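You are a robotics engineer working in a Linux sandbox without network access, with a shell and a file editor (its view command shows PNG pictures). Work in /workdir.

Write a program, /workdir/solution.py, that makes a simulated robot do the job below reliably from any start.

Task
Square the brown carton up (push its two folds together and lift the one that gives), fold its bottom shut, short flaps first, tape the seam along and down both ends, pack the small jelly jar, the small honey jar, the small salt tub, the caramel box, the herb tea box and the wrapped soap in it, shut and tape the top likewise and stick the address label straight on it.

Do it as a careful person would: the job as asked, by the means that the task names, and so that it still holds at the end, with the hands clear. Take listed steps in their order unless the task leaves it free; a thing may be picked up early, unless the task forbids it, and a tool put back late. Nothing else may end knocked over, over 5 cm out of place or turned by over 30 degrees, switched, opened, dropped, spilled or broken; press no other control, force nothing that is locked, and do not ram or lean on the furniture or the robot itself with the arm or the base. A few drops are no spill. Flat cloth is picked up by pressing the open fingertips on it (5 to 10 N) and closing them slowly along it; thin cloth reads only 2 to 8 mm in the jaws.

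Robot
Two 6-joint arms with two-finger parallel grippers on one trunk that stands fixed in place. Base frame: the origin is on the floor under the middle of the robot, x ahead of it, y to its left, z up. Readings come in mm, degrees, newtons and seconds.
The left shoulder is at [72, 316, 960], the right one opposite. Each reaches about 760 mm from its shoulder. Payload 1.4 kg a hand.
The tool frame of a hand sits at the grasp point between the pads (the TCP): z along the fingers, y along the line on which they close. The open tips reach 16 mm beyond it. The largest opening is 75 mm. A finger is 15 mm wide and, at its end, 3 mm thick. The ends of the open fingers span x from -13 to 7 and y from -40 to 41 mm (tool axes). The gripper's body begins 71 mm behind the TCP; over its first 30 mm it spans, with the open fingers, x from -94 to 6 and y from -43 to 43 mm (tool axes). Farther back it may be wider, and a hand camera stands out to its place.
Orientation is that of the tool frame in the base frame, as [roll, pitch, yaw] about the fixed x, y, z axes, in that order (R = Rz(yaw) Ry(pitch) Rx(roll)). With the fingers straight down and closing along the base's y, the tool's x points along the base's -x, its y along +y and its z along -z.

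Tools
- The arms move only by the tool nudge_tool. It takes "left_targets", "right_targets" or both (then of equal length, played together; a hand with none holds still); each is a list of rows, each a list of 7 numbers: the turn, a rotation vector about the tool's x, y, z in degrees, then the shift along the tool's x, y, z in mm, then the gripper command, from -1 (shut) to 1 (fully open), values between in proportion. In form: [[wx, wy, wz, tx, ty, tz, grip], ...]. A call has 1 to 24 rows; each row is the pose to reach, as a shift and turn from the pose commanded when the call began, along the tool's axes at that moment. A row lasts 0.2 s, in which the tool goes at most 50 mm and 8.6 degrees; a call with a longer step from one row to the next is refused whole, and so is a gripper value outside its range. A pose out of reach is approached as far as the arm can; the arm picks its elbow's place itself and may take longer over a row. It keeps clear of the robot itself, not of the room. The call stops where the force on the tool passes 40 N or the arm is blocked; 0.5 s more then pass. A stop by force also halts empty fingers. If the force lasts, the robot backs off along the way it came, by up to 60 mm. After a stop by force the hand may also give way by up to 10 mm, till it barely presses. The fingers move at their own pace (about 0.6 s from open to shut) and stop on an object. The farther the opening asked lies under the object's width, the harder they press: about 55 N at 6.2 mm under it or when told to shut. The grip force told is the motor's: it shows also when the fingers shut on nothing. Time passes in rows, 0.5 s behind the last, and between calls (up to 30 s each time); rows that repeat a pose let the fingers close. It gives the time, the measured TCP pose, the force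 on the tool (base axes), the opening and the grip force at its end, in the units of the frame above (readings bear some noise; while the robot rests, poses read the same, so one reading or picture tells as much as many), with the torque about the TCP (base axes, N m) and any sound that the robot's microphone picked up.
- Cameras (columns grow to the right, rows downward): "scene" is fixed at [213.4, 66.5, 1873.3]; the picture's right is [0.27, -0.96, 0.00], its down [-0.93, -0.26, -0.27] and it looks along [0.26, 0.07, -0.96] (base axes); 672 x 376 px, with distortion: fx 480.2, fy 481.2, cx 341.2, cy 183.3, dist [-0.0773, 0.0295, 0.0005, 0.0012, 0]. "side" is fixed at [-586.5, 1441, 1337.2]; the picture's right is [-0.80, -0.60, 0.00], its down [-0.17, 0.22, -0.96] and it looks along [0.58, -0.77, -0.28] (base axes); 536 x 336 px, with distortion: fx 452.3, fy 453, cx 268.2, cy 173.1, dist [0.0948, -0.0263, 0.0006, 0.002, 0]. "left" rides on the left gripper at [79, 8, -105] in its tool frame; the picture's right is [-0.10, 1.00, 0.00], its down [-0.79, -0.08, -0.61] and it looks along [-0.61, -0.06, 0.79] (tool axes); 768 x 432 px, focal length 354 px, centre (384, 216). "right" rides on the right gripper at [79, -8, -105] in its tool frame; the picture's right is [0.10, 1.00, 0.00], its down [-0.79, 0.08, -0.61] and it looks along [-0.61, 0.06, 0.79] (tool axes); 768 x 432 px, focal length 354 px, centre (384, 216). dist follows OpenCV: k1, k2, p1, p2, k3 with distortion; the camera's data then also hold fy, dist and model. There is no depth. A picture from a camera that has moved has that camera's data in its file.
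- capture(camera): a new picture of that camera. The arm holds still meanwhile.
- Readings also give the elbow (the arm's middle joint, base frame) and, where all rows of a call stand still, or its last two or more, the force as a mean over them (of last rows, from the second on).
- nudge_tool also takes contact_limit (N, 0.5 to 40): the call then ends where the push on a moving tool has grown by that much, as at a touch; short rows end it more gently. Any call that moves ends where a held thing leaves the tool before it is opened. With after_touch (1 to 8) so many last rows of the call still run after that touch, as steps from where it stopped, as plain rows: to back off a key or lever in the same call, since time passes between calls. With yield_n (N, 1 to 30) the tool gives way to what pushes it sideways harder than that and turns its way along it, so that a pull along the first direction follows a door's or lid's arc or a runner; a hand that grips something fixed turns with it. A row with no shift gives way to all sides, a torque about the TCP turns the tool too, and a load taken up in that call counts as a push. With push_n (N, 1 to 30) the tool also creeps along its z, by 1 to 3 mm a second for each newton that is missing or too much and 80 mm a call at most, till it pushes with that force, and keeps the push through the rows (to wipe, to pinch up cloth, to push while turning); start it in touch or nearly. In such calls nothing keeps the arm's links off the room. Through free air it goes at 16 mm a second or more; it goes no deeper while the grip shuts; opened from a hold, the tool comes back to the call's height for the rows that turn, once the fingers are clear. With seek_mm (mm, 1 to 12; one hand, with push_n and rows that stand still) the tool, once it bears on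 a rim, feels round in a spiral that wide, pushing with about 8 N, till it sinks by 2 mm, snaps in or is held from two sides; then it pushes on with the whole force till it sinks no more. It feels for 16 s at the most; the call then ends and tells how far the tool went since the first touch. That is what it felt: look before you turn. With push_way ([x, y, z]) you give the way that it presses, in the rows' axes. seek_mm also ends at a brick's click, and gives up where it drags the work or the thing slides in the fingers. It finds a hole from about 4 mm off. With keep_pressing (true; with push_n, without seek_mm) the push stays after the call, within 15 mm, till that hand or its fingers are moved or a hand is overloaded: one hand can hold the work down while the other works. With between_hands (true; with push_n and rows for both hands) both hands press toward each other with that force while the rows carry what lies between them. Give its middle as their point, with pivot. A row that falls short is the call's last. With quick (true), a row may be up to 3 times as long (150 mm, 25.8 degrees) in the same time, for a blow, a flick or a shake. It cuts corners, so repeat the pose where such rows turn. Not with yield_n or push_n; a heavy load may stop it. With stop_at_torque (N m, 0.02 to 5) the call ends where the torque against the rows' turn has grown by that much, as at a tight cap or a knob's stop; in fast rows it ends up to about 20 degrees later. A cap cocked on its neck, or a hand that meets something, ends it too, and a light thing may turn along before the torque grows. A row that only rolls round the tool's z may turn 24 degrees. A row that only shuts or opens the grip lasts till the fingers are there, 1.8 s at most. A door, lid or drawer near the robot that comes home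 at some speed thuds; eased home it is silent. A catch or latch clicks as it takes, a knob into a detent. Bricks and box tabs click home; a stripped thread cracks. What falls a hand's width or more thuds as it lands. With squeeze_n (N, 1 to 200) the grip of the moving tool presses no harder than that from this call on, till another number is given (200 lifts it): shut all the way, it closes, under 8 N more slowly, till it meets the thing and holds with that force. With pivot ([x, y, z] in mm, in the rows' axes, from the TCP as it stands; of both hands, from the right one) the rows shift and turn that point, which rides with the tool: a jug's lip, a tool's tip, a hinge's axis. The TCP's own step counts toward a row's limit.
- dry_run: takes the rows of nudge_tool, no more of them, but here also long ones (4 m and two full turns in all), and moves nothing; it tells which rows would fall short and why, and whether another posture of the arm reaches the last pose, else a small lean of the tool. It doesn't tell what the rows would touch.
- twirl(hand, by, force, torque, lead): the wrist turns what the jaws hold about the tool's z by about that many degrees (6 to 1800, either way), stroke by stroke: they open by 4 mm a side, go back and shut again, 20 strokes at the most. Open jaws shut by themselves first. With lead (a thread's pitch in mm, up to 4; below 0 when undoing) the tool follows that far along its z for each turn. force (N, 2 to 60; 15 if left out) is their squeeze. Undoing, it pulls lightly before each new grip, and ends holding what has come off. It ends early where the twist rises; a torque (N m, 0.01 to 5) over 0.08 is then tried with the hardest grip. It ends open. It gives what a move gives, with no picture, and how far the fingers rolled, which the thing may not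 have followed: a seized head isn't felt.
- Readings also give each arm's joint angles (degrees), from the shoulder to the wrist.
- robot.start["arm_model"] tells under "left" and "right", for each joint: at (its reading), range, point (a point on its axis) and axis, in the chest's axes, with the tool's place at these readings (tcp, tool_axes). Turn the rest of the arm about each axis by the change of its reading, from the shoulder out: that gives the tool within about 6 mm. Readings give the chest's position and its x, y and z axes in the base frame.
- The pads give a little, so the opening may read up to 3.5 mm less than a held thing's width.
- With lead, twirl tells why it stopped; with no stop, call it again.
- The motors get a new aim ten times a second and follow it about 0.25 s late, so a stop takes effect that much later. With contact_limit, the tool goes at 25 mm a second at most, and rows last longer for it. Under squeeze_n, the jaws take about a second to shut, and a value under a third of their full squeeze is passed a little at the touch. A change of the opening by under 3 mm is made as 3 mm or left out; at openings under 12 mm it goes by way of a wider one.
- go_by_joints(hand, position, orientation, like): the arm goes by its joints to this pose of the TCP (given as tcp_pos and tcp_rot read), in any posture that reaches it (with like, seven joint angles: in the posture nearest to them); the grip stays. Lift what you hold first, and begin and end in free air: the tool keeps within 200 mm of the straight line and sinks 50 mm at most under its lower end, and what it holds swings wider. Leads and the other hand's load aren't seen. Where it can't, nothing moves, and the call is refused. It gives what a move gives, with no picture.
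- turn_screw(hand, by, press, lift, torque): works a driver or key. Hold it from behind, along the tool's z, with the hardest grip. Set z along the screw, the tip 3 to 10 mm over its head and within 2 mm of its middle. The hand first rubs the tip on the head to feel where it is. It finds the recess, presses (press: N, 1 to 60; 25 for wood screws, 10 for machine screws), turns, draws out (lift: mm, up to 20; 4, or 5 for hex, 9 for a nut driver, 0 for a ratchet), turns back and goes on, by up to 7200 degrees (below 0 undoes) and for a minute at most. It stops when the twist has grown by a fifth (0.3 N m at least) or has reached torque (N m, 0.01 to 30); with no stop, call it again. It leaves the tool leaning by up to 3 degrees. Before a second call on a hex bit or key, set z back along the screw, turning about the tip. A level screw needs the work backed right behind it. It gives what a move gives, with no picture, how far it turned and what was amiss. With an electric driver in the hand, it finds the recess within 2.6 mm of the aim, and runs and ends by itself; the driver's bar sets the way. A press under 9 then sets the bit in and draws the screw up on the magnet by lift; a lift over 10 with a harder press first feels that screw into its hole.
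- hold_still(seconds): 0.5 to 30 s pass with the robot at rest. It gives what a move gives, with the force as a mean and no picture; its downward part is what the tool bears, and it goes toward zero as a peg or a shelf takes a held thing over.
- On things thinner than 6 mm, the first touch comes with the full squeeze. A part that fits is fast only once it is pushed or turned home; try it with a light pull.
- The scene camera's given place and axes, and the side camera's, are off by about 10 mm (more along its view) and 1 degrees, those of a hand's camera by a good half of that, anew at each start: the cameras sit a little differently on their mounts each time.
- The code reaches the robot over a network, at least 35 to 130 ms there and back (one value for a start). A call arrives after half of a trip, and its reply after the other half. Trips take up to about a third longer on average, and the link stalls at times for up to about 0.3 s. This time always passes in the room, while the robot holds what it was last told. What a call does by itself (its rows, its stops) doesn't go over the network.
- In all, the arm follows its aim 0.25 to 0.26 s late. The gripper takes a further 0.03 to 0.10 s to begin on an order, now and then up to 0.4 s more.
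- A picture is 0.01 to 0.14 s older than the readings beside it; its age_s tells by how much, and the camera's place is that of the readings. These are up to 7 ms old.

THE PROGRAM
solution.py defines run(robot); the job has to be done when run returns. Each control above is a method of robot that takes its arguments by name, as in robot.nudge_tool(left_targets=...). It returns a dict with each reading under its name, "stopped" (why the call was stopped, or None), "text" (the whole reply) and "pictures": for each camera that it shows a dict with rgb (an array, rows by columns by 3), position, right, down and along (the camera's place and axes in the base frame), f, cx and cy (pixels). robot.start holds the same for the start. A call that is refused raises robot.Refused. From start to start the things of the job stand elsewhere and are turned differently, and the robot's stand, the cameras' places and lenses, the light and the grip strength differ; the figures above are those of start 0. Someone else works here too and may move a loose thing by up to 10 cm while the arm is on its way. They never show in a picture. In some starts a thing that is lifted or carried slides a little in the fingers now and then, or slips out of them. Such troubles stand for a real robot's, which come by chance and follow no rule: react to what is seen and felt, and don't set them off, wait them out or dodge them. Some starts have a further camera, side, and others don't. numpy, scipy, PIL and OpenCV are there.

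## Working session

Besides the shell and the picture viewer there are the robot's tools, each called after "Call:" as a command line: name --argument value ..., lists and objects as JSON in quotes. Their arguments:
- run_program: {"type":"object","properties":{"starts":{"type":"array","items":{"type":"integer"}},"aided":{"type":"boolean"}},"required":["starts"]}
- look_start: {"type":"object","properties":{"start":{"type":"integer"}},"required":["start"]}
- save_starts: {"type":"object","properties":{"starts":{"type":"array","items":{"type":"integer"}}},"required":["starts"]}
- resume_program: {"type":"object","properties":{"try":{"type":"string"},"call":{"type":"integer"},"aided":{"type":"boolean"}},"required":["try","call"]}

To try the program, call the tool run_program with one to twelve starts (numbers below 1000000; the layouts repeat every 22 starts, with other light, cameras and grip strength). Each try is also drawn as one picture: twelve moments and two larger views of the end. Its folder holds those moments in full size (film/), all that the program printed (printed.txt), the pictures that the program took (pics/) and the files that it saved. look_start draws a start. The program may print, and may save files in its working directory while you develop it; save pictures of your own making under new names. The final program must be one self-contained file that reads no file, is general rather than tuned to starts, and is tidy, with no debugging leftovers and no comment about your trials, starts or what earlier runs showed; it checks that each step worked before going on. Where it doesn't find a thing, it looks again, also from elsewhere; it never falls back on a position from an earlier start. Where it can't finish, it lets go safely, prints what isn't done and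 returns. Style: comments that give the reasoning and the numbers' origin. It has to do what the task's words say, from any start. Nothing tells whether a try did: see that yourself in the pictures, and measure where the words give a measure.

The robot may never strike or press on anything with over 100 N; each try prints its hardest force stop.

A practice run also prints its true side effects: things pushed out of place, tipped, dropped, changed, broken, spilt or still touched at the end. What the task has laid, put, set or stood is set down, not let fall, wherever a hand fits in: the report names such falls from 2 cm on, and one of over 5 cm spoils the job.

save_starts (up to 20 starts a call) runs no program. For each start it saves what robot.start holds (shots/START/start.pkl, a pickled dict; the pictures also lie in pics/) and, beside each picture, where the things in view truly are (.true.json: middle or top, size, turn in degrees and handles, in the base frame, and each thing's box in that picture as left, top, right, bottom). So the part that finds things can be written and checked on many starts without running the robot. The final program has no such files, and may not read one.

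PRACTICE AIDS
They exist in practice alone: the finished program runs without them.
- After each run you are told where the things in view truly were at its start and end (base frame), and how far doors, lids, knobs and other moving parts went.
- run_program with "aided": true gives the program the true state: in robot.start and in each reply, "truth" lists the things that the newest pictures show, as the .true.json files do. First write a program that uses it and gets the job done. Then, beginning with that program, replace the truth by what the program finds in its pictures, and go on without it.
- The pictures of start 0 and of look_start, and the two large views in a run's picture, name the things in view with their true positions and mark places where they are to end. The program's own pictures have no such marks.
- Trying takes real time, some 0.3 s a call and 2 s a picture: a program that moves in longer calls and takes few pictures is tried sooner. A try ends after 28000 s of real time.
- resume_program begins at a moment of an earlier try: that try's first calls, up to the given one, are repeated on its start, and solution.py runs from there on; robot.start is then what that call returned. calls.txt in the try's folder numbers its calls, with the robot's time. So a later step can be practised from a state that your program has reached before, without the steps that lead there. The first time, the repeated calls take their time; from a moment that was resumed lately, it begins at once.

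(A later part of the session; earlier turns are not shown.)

```bash
cd /workdir; wc -l src/*.py; cat build.py; cat dev/ed.py; cat dev/m.py
```

```text
   213 src/a_geom.py
   345 src/b_arm.py
   301 src/c_see.py
   342 src/d_things.py
   171 src/e_survey.py
   128 src/f_carry.py
   331 src/g_open.py
   372 src/h_fold.py
   355 src/i_tape.py
    71 src/j_turn.py
   139 src/k_pack.py
   101 src/l_label.py
    57 src/z_run.py
  2926 total
"""build.py [dev main file]: solution.py = src/*.py (+ dev hooks + main)"""
import glob,sys
s='\n\n\n'.join(open(f).read().strip() for f in sorted(glob.glob('/workdir/src/*.py')))+'\n'
if sys.argv[1:]: s+='\n\n'+open('/workdir/dev/hooks.py').read()+'\n'+open(sys.argv[1]).read()
compile(s,'solution.py','exec'); open('/workdir/solution.py','w').write(s); print(s.count('\n'),'lines')
import dis,builtins,types,os
os.chdir('/tmp'); G={'__name__':'x'}; code=compile(s,'solution.py','exec'); exec(code,G)
def scan(c):
    for i in dis.get_instructions(c):
        if i.opname=='LOAD_GLOBAL' and i.argval not in G and not hasattr(builtins,i.argval): print('UNDEFINED',i.argval,'in',c.co_name)
    for k in c.co_consts:
        if isinstance(k,types.CodeType): scan(k)
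scan(code)
def sub(f,a,b):
    f='/workdir/src/'+f+'.py' if '/' not in f else f
    s=open(f).read(); assert s.count(a)==1,(f,a[:60],s.count(a)); open(f,'w').write(s.replace(a,b))
def cut(f,a,b,new):
    """replaces from a up to (not including) b; b None = end"""
    f='/workdir/src/'+f+'.py' if '/' not in f else f
    s=open(f).read(); assert s.count(a)==1,(f,a[:60],s.count(a)); i=s.index(a); j=len(s) if b is None else s.index(b,i+1)
    open(f,'w').write(s[:i]+new+s[j:])
def s_long(bot):
    fold_long(bot)
def s_home(bot):
    return_gun(bot); rest(bot)
def s_open(bot):
    square_up(bot)
DEV["rolllog"]=1
DSTEPS=[('survey',s_survey),('open',square_up),('stand',stand_on_flaps),
 ('fold',fold_short),('long',s_long),('seal',lambda b:seal(b,b.places['bottom'])),('turn',turn_over),('pack',pack),
 ('slide',lambda b:slide(b,b.places['folding top']-4*Z)),('fold2',fold_short),('long2',s_long),('seal2',lambda b:seal(b,b.places['top'])),('label',stick_label),('home',s_home)]
def run(robot): stages(robot,DSTEPS)
```

```bash
cd /workdir; cat src/g_open.py
```

```text
# =====================================================================================
# Making room, squaring the carton up and standing it on its top flaps
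# =====================================================================================
def fixtures(bot):
    return bot.obstacles(bot.carton, *bot.items)


def flap_grip(carton, side=-1):
    """Where and how the left hand holds the near short flap, or the right hand the right long one.

    It leans along the flap, so that it can do so before and after a quarter turn, and holds so far
    toward one corner that the fingers' flared roots stay clear of the flap at the other.
    """
    flap, off, lean = (1, 43, 35) if side < 0 else (3, 15, 20)
    middle, _, axes = carton.panels(carton.x)[1][flap]
    run, reach, face = axes.T
    return middle + reach * 31 - run * off, frame(-reach * cosd(lean) - run * sind(lean), -side * face)


def flap_way(carton, side):
    """The poses by which the open fingers go onto the flap. Where that is level, they come down in front of it."""
    (grip, R), out = flap_grip(carton, side), carton.placed(carton.x)[3]
    if out[2] > 0.5:
        return [(grip + out * 55, R), (grip, R)]
    return [(grip + out * 32 + Z * height, R) for height in (130, 70, 10)] + [(grip, R)]


def rate_flap_ways(bot, cartons, blocks):
    ways = [flap_way(carton, -1) for carton in cartons]
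    return rate_poses(bot, bot.left, sum(ways, []), 45, blocks).reshape(len(cartons), -1).min(-1)


def rate_poses(bot, arm, poses, gap, blocks):
    """The merit of single poses (TCP, tool axes), where a want of room or reach counts threefold."""
    ps, Rs = (V(*part)[:, None] for part in zip(*poses))
    merit = bot.rate(arm, ps, Rs, gap, blocks, other=((), ()))
    return merit + 2 * np.minimum(merit - 20, 0)


def rate_room(xs, points, blocks, enough):
    gaps = V(*[distance(local(x, points), blocks).min() for x in xs])
    return np.minimum(gaps, enough) + 10 * np.minimum(gaps - 12, 0)


def choose_places(bot):
    """Where the carton stands for each piece of work.

    For taping, the seam has to run at about -32 degrees: then the gun reaches both ends and the left hand still fits
    beside it. Each place is the one near the best for the arms that the board, the feeder and the table's edge leave.
    """
    L, R, blocks = bot.left, bot.right, bot.obstacles(bot.carton, bot.gun, *bot.items)
    xs, bot.places = grid(np.arange(420, 541, 10), np.arange(-155, 41, 10), (-28, -32, -36, -40)), {}
    free = rate_room(xs, rim(130, 82, 40), blocks[1:], 30) - 0.6 * np.maximum(0, bot.edge + 100 - xs[:, 0])

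    def choose(work, best, *ratings):
        merit = free - 0.12 * norm((xs - best) * V(1, 1, 6)) + sum(ratings)
        bot.places[work] = xs[merit.argmax()]

    def rate(arm, pose, gap):
        return rate_poses(bot, arm, map(pose, cartons), gap, blocks)

    for end, state, best in (('bottom', 'on flaps', (470, -45, -32)), ('top', 'upright', (500, -55, -32))):
        cartons = [Carton((*x, 90, 0, 0, 0, 0), state) for x in xs]
        in_the_way = np.maximum(0, 0.08 * xs[:, 1] - xs[:, 2] - 29)  # beyond that line, the left arm is in the gun's way
        choose(end, best, -3 * in_the_way, rate(R, lambda c: gun_hand(c, END + 15, DOWN, 96), 24),
               rate(R, lambda c: gun_hand(c, -END, DOWN, 38), 24), rate(R, first_pinch, 75) * (end == 'bottom'))
        choose('folding ' + end, bot.places[end], rate(L, flap_grip, 20), rate(L, sweep_end, 75))
    choose('packing', (460, 5, -32), rate(L, flap_grip, 20), 0.3 * rate(R, lambda c: flap_grip(c, 1), 20))


def standing_zone(bot):
    """What the carton sweeps as it is swung round at its places."""
    return [block(local(x, 0 * X), (125, 125, 99), rot(Z, turn)) for x in bot.places.values() for turn in (0, 30, 60)]


def choose_flat_place(bot):
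    """Where the sheet is squared up: both hands get at its folds, and then the left one at a flap."""
    L, R, blocks = bot.left, bot.right, fixtures(bot)
    xs = grid(np.arange(420, 541, 15), np.arange(-125, 41, 15), (-114, -106, -98, -90, -82))
    merit = rate_room(xs, np.r_[rim(185, 127, 10), rim(140, 90, 10)], blocks[1:], 25) - 0.06 * norm((xs - V(470, -70, -98)) * V(1, 1, 3))
    merit -= np.maximum(0, bot.edge + 70 + 185 * abs(cosd(xs[:, 2])) - xs[:, 0])
    for arm, A, at, gap in ((L, tool(5, -35), (-205, 0, 25), 0), (R, tool(5), (205, 0, 25), 0),
                            (R, tool(25, -10), (10, 0, 142), 0), (R, tool(22, 35), (-70, 0, 125), 75)):
        poses = [(local(x, at + rot(Z, 90) @ A @ -TIP), rot(Z, x[2] + 90) @ A) for x in xs]
        merit += rate_poses(bot, arm, poses, gap, blocks)
    tubes = [Carton((*local(x, -75 * X)[:2], x[2] + 3, 90, 0, 0, 0, 0), 'lying') for x in xs]
    bot.flat_place = xs[(merit + 1.5 * rate_flap_ways(bot, tubes, blocks)).argmax()]


def drag_way(bot):
    """Poses of the sheet from where it lies to its place, bent round what stands in the way."""
    t, blocks = np.linspace(0, 1, 9)[:, None], fixtures(bot)[1:]
    straight = bot.carton.x + (bot.flat_place - bot.carton.x) * t

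    def merit(bend):
        room = V(*[distance(local(x, rim(185, 127, 10)), blocks).min() for x in straight + 4 * t * (1 - t) * bend])
        return np.minimum(room, 15).sum() - 0.1 * norm(bend * V(1, 1, 3))

    return straight + 4 * t * (1 - t) * max(grid((-50, -25, 0, 25), (-40, 0, 40), (-10, 0, 10)), key=merit)


def work_zone(bot, way):
    """Where no goods may stand: the sheet's way, the hands at its folds, and the carton as it is swung round."""
    zone = [block(local(x, 0 * X), (190, 132, 99), rot(Z, x[2])) for x in way]
    zone.append(block(local(bot.flat_place, (-35, 0, 0)), (265, 135, 99), rot(Z, bot.flat_place[2])))
    zone.append(block(local(bot.flat_place, (-185, -200, 0)), (55, 100, 99), rot(Z, bot.flat_place[2])))
    return zone + standing_zone(bot)


def make_room(bot):
    zone = work_zone(bot, drag_way(bot))
    for _ in range(12):
        items = [item for item in bot.items if distance(item.p, zone) < 30]
        if not items:
            return
        set_aside(bot, easiest(bot, items), zone)


def tow(bot, way, spots, press, pull):
    """Slides the carton through nine poses under two fingertips, which press and pull with these forces on its spots."""
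    paths = V(*[local(x, spots) for x in way]).swapaxes(0, 1)
    for arm, path in zip(bot.arms, paths):
        Rs = V(*[tool(ahead, 12 * arm.side, yaw=yaw * arm.side) for ahead in range(0, 50, 10) for yaw in (0, 20)])
        merit = bot.rate(arm, path[None] - (Rs @ TIP)[:, None], Rs[:, None], 0, fixtures(bot)) - 10 * Rs[:, 0, 2]
        bot.go(arm, path[0] + Z * 50, Rs[merit.argmax()], -1, point=TIP)
    if follow(bot, bot.carton, None, *bot.arms) > 25:
        return
    bot.move_both(*[(path[0] + Z * 5,) for path in paths], point=TIP, step=20)
    bot.move_both(*[(path[0], None, None, -press * Z) for path in paths], point=TIP, rows=2)
    for i in (*range(1, 9), 8, 8):
        pulls = unit(paths[:, i] - paths[:, i - 1] + 1e-6) * pull * (i < 8)
        bot.play({arm: arm.steer((path[i], None, None, along - press * Z), most=press + 4, rows=2, rolling=True, slack=4)
                  for arm, path, along in zip(bot.arms, paths, pulls)})
    bot.move_both(*[(arm.at(TIP), None, None, -Z) for arm in bot.arms], point=TIP, rows=2)
    bot.move_both(*[(path[-1] + Z * 70, None, None, 0 * X) for path in paths], point=TIP, rows=4)
    bot.carton.x[:3] = (way[0] + 3 * way[-1]) / 4


def drag(bot):
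    """Slides the sheet to its place. The table holds it back with 0.3 of what bears on it."""
    for enough in (22, 22, 30, 45, 60):
        watch(bot, *bot.arms)
        follow(bot, bot.carton, None, *bot.arms)
        if norm((bot.carton.x - bot.flat_place) * V(1, 1, 3)) < enough:
            return
        make_room(bot)
        tow(bot, drag_way(bot), V((-85, -25, 12), (85, -25, 13)), 5, 1.6)
    raise Failed('the flat carton could not be slid into reach')


def shift_parcel(bot, place, within):
    """Slides the full, taped carton to this place. The fingertips bear beyond the ends of the label."""
    carton = bot.carton
    for _ in range(4):
        if astray(carton, place) < within:
            return
        height = carton.top[2] - TABLE
        tow(bot, np.linspace(carton.x[:3], place, 9), V((-85, 25, height), (80, -25, height)), 8, 3.3)
        watch(bot, *bot.arms)
        follow(bot, carton, None, *bot.arms)
    raise Failed('the parcel could not be slid into place')


CAP = V(-3, -10, 2)  # where a corner of the carton sits between the open fingers


def open_tube(bot, most):
    """Pushes the folds together and lifts the right one, which gives, up and over. Tells whether it gave.

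    The folds are round and only give when the left finger bears low on its fold and the right one high.
    The left finger is the stop; the right one pushes along the diagonal, ever less as the tube opens.
    """
    L, R, sheet = bot.left, bot.right, bot.carton
    for _ in range(3):
        a, yaw = toward(sheet.x[2]), sheet.x[2] + 90
        stop = sheet.p - a * 185
        bot.go(L, stop - a * 22 + Z * 50, tool(5, -35, yaw=yaw), -1, point=TIP)
        bot.go(R, stop + a * 392 + Z * 50, tool(5, yaw=yaw), -1, point=TIP)
        if follow(bot, sheet, None, L, R) < 8:
            break
    a = toward(sheet.x[2])
    stop = sheet.p - a * 185

    def corner(angle):
        return stop + a * (LONG + SHORT * cosd(angle)) + Z * (CARD + SHORT * sind(angle))

    def push(angle, force, offset, left_axes=None, right_axes=None, point=TIP):
        diagonal = unit(stop - corner(angle)) * force
        return bot.play({L: L.plan([(None, left_axes, None, -diagonal * LEVEL - Z)], TIP, rows=4),
                         R: R.plan([(corner(angle) + offset, right_axes, None, diagonal)], point, rows=4)})

    def raise_fold(angle, force):
        ran = push(angle, force, 4 * a - 10 * Z, tool(5, -max(35, angle - 62), yaw=yaw), tool(5 + angle / 5, -angle / 10, yaw=yaw))
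        return ran and abs(norm(L.at(TIP) - R.at(TIP)) - norm(corner(angle) - stop) - 6) < 20

    bot.move_both((stop - a * 15 + Z * 5,), (stop + a * 385 + Z * 2,), point=TIP, rows=3)
    bot.move_both((stop - a * 3 + Z * 5, None, None, 3 * a - 2 * Z),
                  (stop + a * 373 + Z * 2, None, None, -3 * a - Z), point=TIP, rows=3)
    bot.move_both((None, None, None, 12 * a - 3 * Z), (None, None, None, -12 * a - Z), point=TIP, rows=3)
    bot.move(R, stop + a * 373 + Z * 25, force=-12 * a, point=TIP, rows=3)
    if not (all(bot.move_both((None, None, None, force * a - 3 * Z), (None, None, None, -force * a), point=TIP, rows=2)
                for force in np.linspace(12, most, 4)[1:])
            and all(raise_fold(*step) for step in ((13, 18), (22, 14), (32, 12), (45, 9), (60, 7)))):
        bot.move_both(*[(arm.at(TIP), None, None, 0 * X) for arm in bot.arms], point=TIP, rows=4)
        lift(bot, L, R)
        return False
    for step in ((75, 5), (90, 4), (100, 3)):
        raise_fold(*step)
    # The card springs back to about 50 degrees. From there the open fingers cap the corner and press it right over.
    bot.play({R: R.plan([(corner(angle) + 4 * a - 10 * Z, None, None, 0 * X) for angle in (85, 70, 55, 40)]
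                        + [(corner(40) + 30 * a + 40 * Z,)], TIP, step=15)})
    bot.move(R, corner(48) + 30 * a + 40 * Z, tool(15, 35, yaw=yaw), 1, point=CAP)
    bot.move(R, corner(48) + 4 * a + 4 * Z, point=CAP, step=15)
    for angle, force in ((60, 5), (75, 4), (90, 3)):
        push(angle, force, 4 * a + 4 * Z, point=CAP)
    bot.play({L: L.plan([(None, None, None, a - Z)], TIP, rows=4),
              R: R.plan([(corner(105) + 4 * a + 4 * Z, None, None, -a - 7 * Z)], CAP, rows=4)})
    clear = stop - a * 90 + Z * 130
    bot.move(L, clear, L.reaching(tool(5, -30, yaw=yaw), clear, point=TIP), force=0 * X, point=TIP)
    bot.play({R: R.plan([(corner(angle) + 4 * a + 4 * Z, tool(22, 35, yaw=yaw), None, -8 * Z) for angle in (120, 135)],
                        CAP, step=10)})
    bot.call('hold_still', seconds=15)  # the creases take a set with time
    bot.play({R: R.plan([(corner(angle) + 4 * a + 4 * Z, None, None, 0 * X) for angle in (120, 105, 90)]
                        + [(corner(85) + 50 * a + 60 * Z,)], CAP, step=10)})
    recognise(bot, Carton((*(stop + a * (LONG / 2 + 12))[:2], sheet.x[2], 80, 0, 0, 0, 0), 'lying'), sheet)
    return bot.carton is not sheet


def square_up(bot):
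    choose_places(bot)
    make_gun_handy(bot)
    choose_flat_place(bot)
    LOG('places', bot.flat_place, *bot.places.values(), bot.gun.x.round(), bot.gun_home)
    for most in (24, 22, 26, 24):  # newtons; the creases differ, and much more counts as a blocked arm
        drag(bot)
        if open_tube(bot, most):
            return
    raise Failed('the carton did not open')


def seize_flap(bot, arm):
    carton = bot.carton
    watch(bot, bot.other(arm), where=ASIDE)
    for gap in (45, 70, 70):  # a flap that is missed may have been bent
        hover(bot, carton, lambda: {arm: (*flap_way(carton, arm.side)[0], opening(gap), 0 * X)}, [bot.other(arm)])
        *way, grip = flap_way(carton, arm.side)
        if bot.play({arm: arm.plan(way)}) and bot.move(arm, *grip, step=12):
            bot.play({arm: arm.plan([(None, None, -1)])}, squeeze_n=200)
            if 1 < arm.gap < 8:
                return
        let_go(bot, arm)
    raise Failed('the flap was missed')


def let_go(bot, arm):
    """Opens the fingers on a flap and draws them off it."""
    bot.move(arm, grip=0, force=0 * X)
    clear = arm.aim[0] + bot.carton.placed(bot.carton.x)[3] * 50
    bot.move(arm, clear, arm.reaching(arm.aim[1], clear), step=25)


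def stand(bot, arm, place, state):
    """The hand takes a flap and swings the carton to this place, with the flaps at work on top. It keeps its hold."""
    seize_flap(bot, arm)
    carton = bot.carton
    (grip, R), middle = flap_grip(carton, arm.side), carton.placed(carton.x)[0]
    arm.load = 1.2, R.T @ (middle - grip)
    goal = Carton(np.r_[place, carton.x[3:]], state)
    turn, ways = rotvec(flap_grip(goal, arm.side)[1] @ R.T), []
    end, bulk = goal.placed(goal.x)[0], np.concatenate(carton.parts(carton.x)) - middle
    for t in np.linspace(0, 1, 6):
        T = rv(turn * t)
        p = (middle + (end - middle) * t) * LEVEL + Z * (TABLE + 25 - 15 * t - (bulk @ T[2]).min())
        ways.append((p + T @ (grip - middle), T @ R))
    swung = bot.play({arm: arm.plan(ways, step=25, turn=5)})
    arm.load = None
    if swung and arm.gap > 1:
        bot.move(arm, end + T @ (grip - middle) - Z * 3, step=8)
        bot.move(arm, *arm.pose())  # wherever it has come down, the hand neither carries nor presses it
        bot.things[0] = bot.carton = goal
        return True
    bot.move(arm, grip=0)
    bot.move(arm, arm.aim[0] - arm.aim[1][:, 2] * 45, step=15)
    recognise(bot, carton, goal)
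    return False


def push_off(bot):
    """Where the lying carton leaves the left hand no room before the robot's body, its left end is pushed ahead."""
    L, carton = bot.left, bot.carton
    for _ in range(3):
        q = L.reach(*(V(*part) for part in zip(*flap_way(carton, -1))))[0]
        lack = 12 - (distance(L.balls(q, 45)[0], bot.room[:1]) - L.balls(q, 45)[1]).min()
        if lack < 4:
            return
        middle, a, _, out = carton.placed(carton.x)
        edge = middle - a * 90 + out * (RIM['n'] + FLAP) + Z * (HALF - 10)  # of the upper long flap
        bot.go(L, edge + out * 25 + Z * 50, tool(15), -1, point=TIP)
        bot.move(L, edge + out * 25, point=TIP, step=25)
        bot.creep(L, [(edge + out * (6 - (lack + 6) * t), None, None, 0 * X) for t in (0, .5, 1, 1)], most=4)
        bot.play({L: L.plan([(edge + out * 25, None, None, 0 * X), (edge + out * 25 + Z * 90,)], TIP)})
        follow(bot, carton, None, *bot.arms)


def stand_on_flaps(bot):
    """Ends with the near flap in the left hand. Folding turns the carton by about 4 degrees, which is allowed for."""
    place = bot.places['folding bottom'] - 4 * Z
    for _ in range(3):
        if bot.carton.state != 'lying':
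            return slide(bot, place)
        push_off(bot)
        if stand(bot, bot.left, place, 'on flaps'):
            return
    raise Failed('the carton could not be stood up')


def slide(bot, place):
    """The left hand takes the near flap and slides the carton to this place, which takes up to 5 N when it is full."""
    L, carton = bot.left, bot.carton
    seize_flap(bot, L)
    for _ in range(4):
        change = place - carton.x[:3]
        if norm(change * V(1, 1, 4)) < 20:
            return
        (p, R), middle = L.pose(), carton.p
        bot.creep(L, [(middle + change * LEVEL * t + T @ (p - middle), T @ R, None, 0 * X)
                      for t in np.linspace(0, 1, 3 + int(norm(change * V(1, 1, 4)) / 15))[1:]
                      for T in [rot(Z, change[2] * t)]], 0 * X, most=8, rows=2)
        bot.move(L, *L.pose(), force=0 * X)
        carton.x[:3] = place
        follow(bot, carton, None, bot.right)
```

```bash
cd /workdir; cat src/f_carry.py; cat src/z_run.py
```

```text
# =====================================================================================
# Carrying the goods
# =====================================================================================
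PINCH = V(-3, 0, 6)  # the middle of what the pads touch in a shallow grip
DEPTH = 15.0  # how far under a thing's top that point goes


def grips(item):
    """Tool axes that close level on the item: from all sides, leaning about the closing line."""
    headings = np.arange(0, 360, 15) if item.round else item.x[2] + np.arange(0, 360, 90)
    return np.array([tool(lean, yaw=h) for h in headings for lean in (0, -10, 10, -20, 20, 30, 40, 50)])


def rate_grips(bot, arm, item, Rs, p):
    """The merit of coming down with these tool axes on the item as it would stand at p."""
    tcps = (p + Z * (item.size[2] - DEPTH) - Rs @ PINCH)[:, None] + V(0 * Z, 65 * Z)
    merit = bot.rate(arm, tcps, Rs[:, None], 75, bot.obstacles(item), 8, False, weight=3)
    return merit + 12 * (-Rs[:, 2, 2] - 1)


def width_in(item, R):
    return item.size[1] if item.round else abs(R[:, 1] @ rot(Z, item.x[2])) @ item.size


def take(bot, arm, item, choose):
    """Picks the item up with the tool axes that choose() gives for it as it stands."""
    for _ in range(4):
        R, yaw = choose(), item.x[2]
        bot.go(arm, item.p + Z * (item.size[2] + 55), R, 1, point=PINCH)
        if follow(bot, item, arm) > 25 or not item.round and abs(wrap(item.x[2] - yaw, 90)) > 20:
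            continue
        R = R if item.round else rot(Z, wrap(item.x[2] - yaw, 90)) @ R
        p, width = item.p + Z * (item.size[2] - DEPTH), width_in(item, R)
        bot.play({arm: arm.plan([(p + Z * 40, R), (p + Z * 15,), (p,)], PINCH, step=20)})
        if arm.at(PINCH)[2] < p[2] + 8:  # otherwise a finger stands on something
            # Thin cartons are spoilt by a hard grip; glass is heavier and takes more.
            bot.play({arm: arm.plan([(None, None, -1)])}, squeeze_n=25 if item.round else 12)
            if abs(arm.gap - width + 1) < 6:
                arm.load = item.weight, PINCH + R.T @ Z * (DEPTH - item.size[2] / 2)
                arm.held, item.grasp = V((*(PINCH + R.T @ Z * (27 + DEPTH - item.size[2])), 27)), (R, item.x[2])
                bot.move(arm, p + Z * 80, point=PINCH, step=25)
                if arm.gap > width - 8:
                    bot.things.remove(item)
                    item.holder = arm
                    return
                arm.load = arm.held = None
        bot.play({arm: arm.plan([(None, None, 1), (p + Z * 80,)], PINCH)})
    raise Failed(f'the {item.name} could not be picked up')


def put(bot, arm, item, p, R, rise=70):
    """Sets the held item down at p with the tool at R. If it slips out on the way, it is looked for."""
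    width, grip = width_in(item, item.grasp[0]), p + Z * (item.size[2] - DEPTH)
    bot.go(arm, grip + Z * rise, R, point=PINCH)
    if arm.gap > width - 8:
        bot.play({arm: arm.plan([(grip + Z * 15,)], PINCH, step=25) + arm.plan([(grip,)], PINCH, rows=1)})
    held = arm.gap > width - 8
    arm.load = arm.held = item.holder = None
    bot.play({arm: arm.plan([(None, None, opening(min(75, width + 12)))])}, squeeze_n=200)
    bot.move(arm, grip + Z * rise, point=PINCH, step=25)
    item.x = V(p[0], p[1], item.grasp[1] + heading(R @ item.grasp[0].T @ X))
    bot.things.append(item)
    if not held:
        look_for(bot, item, [], [arm])


def hand_for(bot, item):
    return bot.left if item.round else bot.right


def easiest(bot, items):
    """Of these items the one that leaves the hand most room, or a neighbour that has to go first."""
    def merit(item):
        return rate_grips(bot, hand_for(bot, item), item, grips(item), item.p).max()

    best = max(items, key=merit)
    if merit(best) > 12:
        return best
    return max([item for item in bot.items if item in bot.things and norm(item.p - best.p) < 110], key=merit)


def free_spot(bot, item, zone):
    """A place outside the zone where the upright hand reaches the item well."""
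    spots = grid(np.arange(max(bot.edge + 60, 290), 620, 15), np.arange(bot.fence + 85, 660, 15), [TABLE])
    out = norm((spots - base(hand_for(bot, item).side)) * LEVEL)
    room, at_gun = distance(spots + Z * 30, bot.obstacles(item)), distance(spots, hand_zone(bot.right, [gun_grip(bot.gun.x)]))
    merit = np.minimum(room, 70) - 5 * np.maximum(42 - room, 0) - 3 * np.maximum(40 - distance(spots, zone), 0) \
        - 0.7 * np.maximum(40 - at_gun, 0) - 0.02 * norm(spots - item.p) - 0.5 * np.maximum(out - 450, 0) - np.maximum(270 - out, 0)
    return spots[merit.argmax()]


def best_turn(bot, arm, item, R, spot):
    """The merit of setting the item down there from this grip, and the tool axes that do it best."""
    turns = np.arange(-90, 91, 15)
    Rs = rv(turns[:, None] * Z) @ R
    merit = rate_grips(bot, arm, item, Rs, spot) - 0.02 * abs(turns)
    return merit.max(), Rs[merit.argmax()]


def put_aside(bot, arm, zone):
    item = next(item for item in bot.items if item.holder is arm)
    spot = free_spot(bot, item, zone)
    put(bot, arm, item, spot, best_turn(bot, arm, item, item.grasp[0], spot)[1])


def set_aside(bot, item, zone):
    arm, spot = hand_for(bot, item), free_spot(bot, item, zone)

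    def choose():
        Rs = grips(item)
        merit = rate_grips(bot, arm, item, Rs, item.p)
        return Rs[max(merit.argsort()[-10:], key=lambda i: merit[i] + best_turn(bot, arm, item, Rs[i], spot)[0])]

    take(bot, arm, item, choose)
    put_aside(bot, arm, zone)


def hand_zone(arm, poses):
    """Where goods would be in the way of the open hand at these poses."""
    return [block(middle * LEVEL + Z * TABLE, (radius, radius, 99)) for pose in poses
            for middle, radius in zip(*arm.balls(arm.reach(*pose)[0], 75)) if middle[2] - radius < TABLE + 70]


def clear_for(bot, arm, poses, margin=28):
    zone = hand_zone(arm, poses)
    for item in bot.items:
        if zone and item in bot.things and distance(item.p, zone) < margin:
            set_aside(bot, item, zone + standing_zone(bot))
# =====================================================================================
# The job
# =====================================================================================
def shut_bottom(bot):
    stand_on_flaps(bot)
    fold(bot)


def shut_top(bot):
    slide(bot, bot.places['folding top'] - 4 * Z)
    fold(bot)


STEPS = (('finding the things', lambda bot: survey(bot, look_round(bot))),
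         ('squaring the carton up', square_up),
         ('folding its bottom shut', shut_bottom),
         ('taping the bottom', lambda bot: seal(bot, bot.places['bottom'])),
         ('turning the carton over', turn_over),
         ('packing it', pack),
         ('folding its top shut', shut_top),
         ('taping the top', lambda bot: seal(bot, bot.places['top'])),
         ('sticking the label on', stick_label),
         ('putting the tape gun back', return_gun))


def let_go_of_all(bot):
    """Ends all pushes, sets down what the hands hold, and draws them off whatever they touch."""
    bot.move_both(*[(*arm.pose(), None, 0 * X) for arm in bot.arms], rows=4)
    for arm in bot.arms:
        if arm.held is not None and arm.load:
            if bot.gun not in bot.things and arm is bot.right:
                put_gun(bot)
            else:
                put_aside(bot, arm, packing_zone(bot))
        else:
            bot.move(arm, grip=max(arm.grip, opening(30)))
            back = arm.aim[0] - arm.aim[1][:, 2] * 60
            bot.move(arm, back, arm.reaching(arm.aim[1], back), step=20)


def attempt(bot, step):
    """Runs a step, and tells what kept it from being done."""
    try:
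        step(bot)
    except (Failed, bot.robot.Refused) as trouble:
        return str(trouble)


def run(robot):
    bot = Bot(robot)
    for i, (_, step) in enumerate(STEPS):
        if trouble := attempt(bot, step):
            print(f'Stopped: {trouble}. Not done: ' + ', '.join(name for name, _ in STEPS[i:]) + '.')
            attempt(bot, let_go_of_all)
            attempt(bot, return_gun)
            break
    attempt(bot, rest)
```

```bash
cd /workdir; cat src/i_tape.py
```

```text
# =====================================================================================
# Taping. The gun's axes: u from the handle to the roller, v toward the blade, w up as it lies.
# =====================================================================================
# The hand takes the handle from above with its camera toward the roller, leaning 20 degrees to clear the roll.
GUN_GRIP, GUN_GRIP_AT = frame(V(sind(20), 0, -cosd(20)), -Y), V(45, 0, -6)
ROLLER = V(235, -33, 0)
ROLLER_IN_HAND = (ROLLER - GUN_GRIP_AT) @ GUN_GRIP


def gun_axes(a, angle):
    """The gun upright, to be drawn along -a, with its handle `angle` over the level."""
    u, v = a * cosd(angle) - Z * sind(angle), a * sind(angle) + Z * cosd(angle)
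    return np.c_[u, v, np.cross(u, v)]


def gun_hand(carton, along, over, angle):
    """The hand's pose with the roller's middle so far along the seam and so high over the top."""
    a = toward(carton.x[2])
    R = gun_axes(a, angle) @ GUN_GRIP
    return carton.top + a * along + Z * over - R @ ROLLER_IN_HAND, R


def gun_grip(x, grip=(GUN_GRIP_AT, GUN_GRIP)):
    """The hand's pose on the gun as it lies at x."""
    return local(x, grip[0] + Z * Gun.AXIS), rot(Z, x[2]) @ grip[1]


def seize_gun(bot, grip):
    R, gun = bot.right, bot.gun
    for margin in (45, 60, 75, 0):
        p, A = gun_grip(gun.x, grip)
        bot.go(R, p + Z * 90, R.reaching(A, p + Z * 90), 1)
        if follow(bot, gun, None, R) > 20:
            continue
        p, A = gun_grip(gun.x, grip)
        if R.reach(p, A)[1] < -3:
            return False
        bot.play({R: R.plan([(p + Z * 35, A), (p + Z * 12,), (p,)], step=20)})
        if R.pose()[0][2] < p[2] + 8:
            bot.play({R: R.plan([(None, None, -1)], rows=6)}, squeeze_n=200)
            if 18 < R.gap < 28:
                balls = V(*[(u, 0, 0, 15) for u in (-50, -25, 0, 25, 50)], *[(*V(133, 25, 0) + c, 28) for c in ring(30, 0, 6)],
                          (235, -33, -16, 14), (235, -33, 16, 14), (195, -15, 0, 26), (90, -20, -24, 18), (140, -28, -24, 14))
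                R.held = np.c_[(balls[:, :3] - grip[0]) @ grip[1], balls[:, 3]]
                R.load = 4.3, (V(105, 10, 0) - grip[0]) @ grip[1]
                bot.move(R, p + Z * 45, step=15)
                if R.gap > 18:
                    bot.things.remove(gun)
                    bot.gun_home = gun.x.copy() if bot.gun_home is None else bot.gun_home
                    return True
                R.load = R.held = None
        bot.play({R: R.plan([(None, None, 1), (p + Z * 45,)])})
        clear_for(bot, R, [(p, A)], margin)  # the hand may have stood on goods that are nearer than they seemed
    raise Failed('the tape gun could not be picked up')


def lay_gun(bot, x, grip):
    R, (p, A) = bot.right, gun_grip(x, grip)
    if norm(R.aim[0] - p) > 150:
        bot.go(R, p + Z * 100, R.reaching(A, p + Z * 100))
    bot.play({R: R.plan([(p + Z * 40, A), (p + Z * 15,), (p + Z * 2,)], step=20)})
    R.load = R.held = None
    bot.move(R, p, rows=2)
    bot.move(R, grip=1)
    bot.play({R: R.plan([(p + Z * 40,), (p + Z * 90, R.reaching(A, p + Z * 90))], step=25)})
    bot.gun.x = x
    bot.things.append(bot.gun)


def rate_gun(bot, xs, grip):
    """The merit of these places of the gun for a grip: the hand's room and reach."""
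    ps, As = (V(*part) for part in zip(*[gun_grip(x, grip) for x in xs]))
    return bot.rate(bot.right, ps[:, None] + V(0 * Z, 45 * Z), As[:, None], 75, bot.obstacles(bot.gun), room=10)


def shift_gun(bot, goal):
    """Moves the gun with the camera toward the handle's end. That grip is of no use for taping, but reaches farther."""
    grips = [(V(u, 0, -6), frame(V(sind(lean), 0, -cosd(lean)), Y)) for u in (42, 20, 0) for lean in (20, 30, 40)]
    for _ in range(3):
        grip = max(grips, key=lambda g: rate_gun(bot, (bot.gun.x, goal), g).min() + 0.1 * g[0][0])
        clear_for(bot, bot.right, [gun_grip(x, grip) for x in (bot.gun.x, goal)])
        if seize_gun(bot, grip):
            return lay_gun(bot, goal, grip)
    raise Failed('the tape gun is out of reach')


def gun_rim(x):
    return local(x, np.r_[grid((-55, 0, 55), (-12, 12), [30]), ring(55, 30) + V(133, 22, 0), grid([245], (-45, 0), [30])])


def make_gun_handy(bot):
    """Moves the gun if it crowds the carton's places, or if the wrist's roll doesn't allow the taping grip on it."""
    gun, zone = bot.gun, [block(local(x, 0 * X), (125, 95, 99), rot(Z, x[2])) for x in bot.places.values()]
    if distance(gun_rim(gun.x), zone).min() > 10 and min(bot.right.reach(p + Z * rise, A)[1] for p, A in [gun_grip(gun.x)]
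                                                         for rise in (0, 45)) > 2:
        return
    xs = gun.x + grid(np.arange(-140, 61, 10), np.arange(-165, 61, 15), np.arange(-15, 46, 5))
    rims = V(*map(gun_rim, xs))
    room = np.minimum(distance(rims, bot.obstacles(gun)).min(1), distance(rims, zone).min(1) - 15)
    merit = np.minimum(rate_gun(bot, xs, (GUN_GRIP_AT, GUN_GRIP)), 17) * 3 + 2 * np.minimum(room, 15) \
        - 0.05 * norm((xs - gun.x) * V(1, 1, 3))
    shift_gun(bot, xs[merit.argmax()])


def return_gun(bot):
    """Sees that the gun lies where it was first taken from, well within 5 cm and 30 degrees. The parcel makes way."""
    gun, carton, home, ends = bot.gun, bot.carton, Gun(bot.gun_home), V((0, 0, 0), (120, 0, 0))
    for _ in range(3 * (home.x is not None)):
        watch(bot, bot.right)
        follow(bot, gun, None, bot.right)
        if norm(local(gun.x, ends) - local(home.x, ends)).max() < 25:
            return
        if min(distance(corners(part), home.blocks()).min() for part in carton.blocks()) < 12 \
                or distance(gun_rim(home.x), carton.blocks()).min() < 12:
            if not (carton.state == 'upright' and carton.taped):
                break
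            xs = carton.x[:3] + grid(np.arange(-105, 31, 15), np.arange(0, 181, 15), [0])
            room = rate_room(xs, rim(114, 79, 30), home.blocks() + bot.obstacles(carton, gun)[1:], 35)
            room -= 0.1 * norm(xs - carton.x[:3]) + np.maximum(0, bot.edge + 140 - xs[:, 0])
            shift_parcel(bot, xs[room.argmax()], 20)
        shift_gun(bot, home.x)


def take_gun(bot):
    for _ in range(3):
        make_gun_handy(bot)
        clear_for(bot, bot.right, [gun_grip(bot.gun.x)])
        if seize_gun(bot, (GUN_GRIP_AT, GUN_GRIP)):
            return lift(bot, bot.right, height=60)
    raise Failed('the tape gun is out of reach')


def put_gun(bot):
    lay_gun(bot, bot.gun.x, (GUN_GRIP_AT, GUN_GRIP))


def beside_gun(bot, spots, Rs, gap, force, strokes):
    """Of all these places for the left fingertips and tool axes, the pair that leaves the gun most room.

    strokes: the gun's poses with their pushes. The controller minds the arms as commanded, that is, bent by their pushes.
    """
    L, R = bot.arms
    a = toward(bot.carton.x[2])
    qs = [R.reach(*gun_hand(bot.carton, *pose))[0] for pose, _ in strokes]
    bent = [arm_balls(1, q + R.deflection(q, (a * push[0] + Z * push[1], ROLLER_IN_HAND)), 24) for q, (_, push) in zip(qs, strokes)]
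    spots, Rs = np.repeat(spots, len(Rs), 0), np.tile(Rs, (len(spots), 1, 1))
    merit = bot.rate(L, (spots - Rs @ TIP)[:, None] + V(0 * Z, 40 * Z), Rs[:, None], gap, bot.obstacles(bot.carton),
                     other=[np.concatenate(part) for part in zip(*map(R.balls, qs))])
    merit += -20 * Rs[:, 2, 2] - 6 * np.arange(len(spots)) / len(spots)

    def apart(i):
        q = L.reach(spots[i] - Rs[i] @ TIP, Rs[i])[0]
        middles, radii = arm_balls(-1, q + L.deflection(q, (-force * Z, TIP)), gap)
        return min((norm(middles[:, None] - m) - radii[:, None] - r).min() for m, r in bent)

    best = max(merit.argsort()[-60:], key=lambda i: merit[i] + min(apart(i), 45))
    LOG('beside', merit[best], apart(best), spots[best], Rs[best][:, 2])
    return spots[best], Rs[best]


def hold_shut(bot):
    """The left fingertips press one long flap each down, near the near end, and come together as the flaps sink."""
    L, carton = bot.left, bot.carton
    az = carton.x[2]
    Rs = V(*[frame(toward(az + skew) * sind(lean) - Z * cosd(lean), toward(az + skew + 90))
             for skew in (0, -15, 15, -30) for lean in (20, 30, 40, 50)])
    spot, A = beside_gun(bot, carton.top - toward(az) * V([60], [75]), Rs, 50, 20,
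                         (((END - 16, 12, 80), (0, -11)), ((45, 12, 85), (0, -11))))
    bot.go(L, spot + Z * 70, A, 1, point=TIP)
    bot.play({L: L.plan([(spot + Z * height, None, opening(gap), -Z * force) for height, gap, force in
                         ((40, 75, 2), (28, 72, 7), (18, 65, 10), (10, 55, 13), (3, 48, 16), (0, 44, 20))], TIP, rows=2)})
    carton.expect(left=90, right=90, far=90, near=90)
    if L.at(TIP)[2] > spot[2] + 10:
        raise Failed('the long flaps do not lie flat')


def roller(bot):
    """Where the roller's middle is: along the seam, to its left, and over the top."""
    return (bot.right.at(ROLLER_IN_HAND) - bot.carton.top) @ rot(Z, bot.carton.x[2])


def swing(bot, *poses):
    """Takes the roller through free air by way of these poses: along the seam, over the top, the handle's angle."""
    L, R = bot.arms
    if R.gap < 15:
        R.load = R.held = None
        raise Failed('the tape gun slipped out')
    plans = {R: R.plan([(p + A @ ROLLER_IN_HAND, A, None, 0 * X) for pose in poses for p, A in [gun_hand(bot.carton, *pose)]],
                       ROLLER_IN_HAND, step=15)}
    bot.play({**plans, L: L.plan([(None, None, None, Z * L.pushing[2])], TIP, rows=2)})
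    if R.adrift:
        bot.anchor(R)


def guide(bot, pose, push):
    """Takes the roller to a pose with a push (along the seam, up). Tells how far it is off."""
    L, R, a = bot.left, bot.right, toward(bot.carton.x[2])
    p, A = gun_hand(bot.carton, *pose)

    def answer(force):  # the left hand takes most of the level push, which would tip the carton
        return L.plan([(None, None, None, Z * L.pushing[2] - 0.7 * force * LEVEL)], TIP, rows=2)

    bot.creep(R, [(p + A @ ROLLER_IN_HAND, A, None, a * push[0] + Z * push[1])], ROLLER_IN_HAND,
              answer if L.pushing[2] < -5 else None, most=np.hypot(norm(push), 4.5), rows=2, rolling=True, slack=4)
    if R.adrift:  # a stop also ends the left hand's hold
        swing(bot, pose - 25 * push / (norm(push) + 1e-6))
        raise Failed('the tape gun was blocked')
    return norm(roller(bot) - V(pose[0], 0, pose[1]))


def roll(bot, path, push, cut=0):
    """Lands the roller on a face, presses it along a path of poses and lifts it off. Tells how much deeper the face lay.

    On so soft an arm one newton throws the roller 15 mm, so it touches before it pushes, and rounds no edge while it does.
    With `cut`, the handle is tilted on by so much at the end, which sets the blade on the tape.
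    """
    path, inward, full, bot.heard = V(*path), np.r_[unit(V(*push)), 0], norm(V(*push)), ''
    poses = [pose for old, new in zip(path, path[1:]) for pose in
             np.linspace(old, new, 2 + int(norm((new - old) * V(1, 1, 2)) / 21))[1:]]
    poses += [path[-1] + Z * cut * share for share in (0.5, 1) if cut]

    def depth():
        return (roller(bot)[::2] - path[0, :2]) @ inward[:2]

    for strength, skip in ((1, 0), (1.15, 7), (1.3, 14)):  # a roller that lands on an edge doesn't roll
        first = path[0] + (path[1] - path[0]) * skip / norm((path[1] - path[0])[:2])
        guide(bot, first - inward * 14, 0 * X)
        for deeper, force in ((6, 0.3), (6, 0.3), (5, 0.5), (0, 0.2 * full), (0, 0.55 * full)):
            guide(bot, first + inward * (depth() + deeper), inward * force)
        for pose in [first] + poses:
            for _ in range(3):  # where it lags, the push along its way grows; where it sinks, it has left the face
                face = np.clip(depth(), -25, 20)
                error = guide(bot, pose + inward * face, inward * full * strength)
                if error < 11 or depth() > 22:
                    break
            if error > 22 or depth() > 22:
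                break
        rolled = (error <= 22 and depth() <= 22 or pose is poses[-1]) and 'rip' in bot.heard
        if rolled and not cut:  # the face is felt best under a light touch, which bends nothing
            guide(bot, pose + inward * face, inward * 0.5)
            face = np.clip(depth(), -14, 14)
        swing(bot, pose + inward * face, pose + inward * (min(face, 0) - 10))
        if rolled:
            return face
        swing(bot, pose - inward * 25, path[0] - inward * 25)
    raise Failed('the tape did not take')


def brace(bot):
    """The left hand presses on the top, clear of the gun, so that the carton stands the push on its near wall."""
    L, carton = bot.left, bot.carton
    _, a, n, _ = carton.placed(carton.x)
    Rs = V(*[leaning(tilt, carton.x[2] + az, carton.x[2] + camera) for tilt in (20, 30, 40) for az in (-80, -60, -40, -20, 0)
             for camera in range(90, 271, 30)])
    spot, A = beside_gun(bot, carton.top + grid((0, 10), (20, 0, 40), [0]) @ V(n, a, Z), Rs, 0, 18,
                         (((-END, -16, 38), (0, 0)), ((-END, -16, 38), (10, 0)), ((-END, DOWN, 60), (0, 0))))
    bot.go(L, spot + Z * 35, A, -1, point=TIP)
    bot.play({L: L.plan([(spot, None, None, -2 * Z), (None, None, None, -18 * Z)], TIP, rows=3)})


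END = LONG / 2 + CARD + 12  # the roller's middle when it bears on an end wall
DOWN = -58  # the tape is to go 50 mm down each end


def tape(bot):
    """Draws one strip up the far wall, along the seam and down the near wall, and cuts it there.

    Tape comes off the roll, with a rip, only where the roller presses: with 11 N on the springy flaps, 8 N on a wall.
    It is drawn round an edge if the roller skips no more than about 45 mm there.
    """
    L, R, carton = bot.left, bot.right, bot.carton
    hold_shut(bot)
    bot.go(R, *gun_hand(carton, END + 20, 25, 65))
    swing(bot, (END + 18, -30, 80), (END + 18, DOWN, 96))
    carton.x[:2] -= toward(carton.x[2])[:2] * roll(bot, ((END, DOWN, 96), (END, -10, 90)), (-8, 0))
    gt(bot)
    swing(bot, (END + 8, 20, 86), (END - 12, 28, 84))
    sunk = Y * roll(bot, ((92, 12, 82), (56, 12, 82)), (0, -11))
    lift(bot, L, height=50)
    rest(bot, L)
    sunk += Y * roll(bot, V((58, 12, 78), (0, 12, 65), (-50, 12, 52), (-99, 12, 45)) - sunk, (0, -11))
    gt(bot)
    swing(bot, *V((-END + 4, 23, 42), (-END - 14, 14, 40), (-END - 14, -13, 38)) - sunk)
    brace(bot)
    roll(bot, V((-END, -13, 38), (-END, DOWN, 38)) - sunk, (9, 0), cut=22)
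    gt(bot)
    swing(bot, (-END - 32, DOWN + 10, 52))


def warmth(warm, green, bright):
    return np.clip(warm, 0, 1)


def peek(bot):
    """A picture of the far wall, which faces away from all cameras but one that the right hand holds out."""
    R, carton = bot.right, bot.carton
    _, a, n, _ = carton.placed(carton.x)
    Rs = V(*[tool(ahead, aside, spin) for ahead in (10, 25, 40) for aside in (0, 20, 40) for spin in (60, 80, 100)])
    ps = carton.top + grid((130, 170, 210), (-190, -150, -110), (40, 90)) @ V(a, n, Z)
    ps, Rs = np.repeat(ps, len(Rs), 0), np.tile(Rs, (len(ps), 1, 1))
    sight = unit(carton.top + a * LONG / 2 - Z * 30 - ps - Rs @ V(79, -8, -105))
    # The fingers hide the lower half of the picture, so the wall is to lie near this ray, which is in its upper half.
    aim = np.degrees(np.arccos((sight * (Rs @ unit(V(-0.42, 0, 0.91)))).sum(1)))
    best = (bot.rate(R, ps[:, None], Rs[:, None], 75, bot.obstacles(), 25, False) - 60 * sight @ a - np.maximum(aim - 10, 0)).argmax()
    bot.go(R, ps[best], Rs[best], 1)
    return bot.look(R)


def bare(bot):
    """The number of places on the seam and on the end walls that show no tape.

    Tape is at least 0.1 warmer than the card beside it, in any light. Half of that will do, in any one view.
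    """
    carton, views = bot.carton, [peek(bot)]
    watch(bot, *bot.arms)
    follow(bot, carton, None, *bot.arms)
    views += [bot.look(camera) for camera in (None, *bot.arms)]
    turn, count = rot(Z, carton.x[2]), 0
    places = [(X * along, Z) for along in range(-90, 91, 20)]
    places += [(X * end * (LONG / 2 + CARD) - Z * 32, X * end) for end in (1, -1)]
    log = []
    for place, normal in places:
        points, contrasts = carton.top + (place + grid([0], np.arange(-60, 61, 4), [0])) @ turn.T, []
        for view in views:
            values, seen = view.sample(view.map(warmth), points)
            if (seen[:19].all() or seen[12:].all()) and unit(view.eye - points[15]) @ turn @ normal > 0.15:
                contrasts.append((np.median(values[12:19]) - np.percentile(values[seen], 20)) / FULL)
        count += max(contrasts, default=1) < 0.05
        log.append(int(100 * max(contrasts, default=-1)))
    LOG('   tape', *log)
    return count


def seal(bot, place):
    """Tapes the folded flaps, with another strip if the first has left gaps."""
    L, R = bot.arms
    for _ in range(3):
        if not bot.carton.taped:
            check_fold(bot)
        shove(bot, place)
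        take_gun(bot)
        follow(bot, bot.carton, None, L)
        try:
            tape(bot)
        except Failed as trouble:
            LOG('   ! taping:', trouble)
        lift(bot, L, height=50)
        rest(bot, L)
        put_gun(bot)
        x, state = bot.carton.x, bot.carton.state
        recognise(bot, Carton(np.r_[x[:3], [90] * 5], state, taped=True), Carton(np.r_[x[:4], 88, 88, 51, 51], state))
        if not bare(bot):
            bot.carton.x[3:], bot.carton.taped = 90, True
            return
    raise Failed('the tape does not cover the seam and its ends')
```

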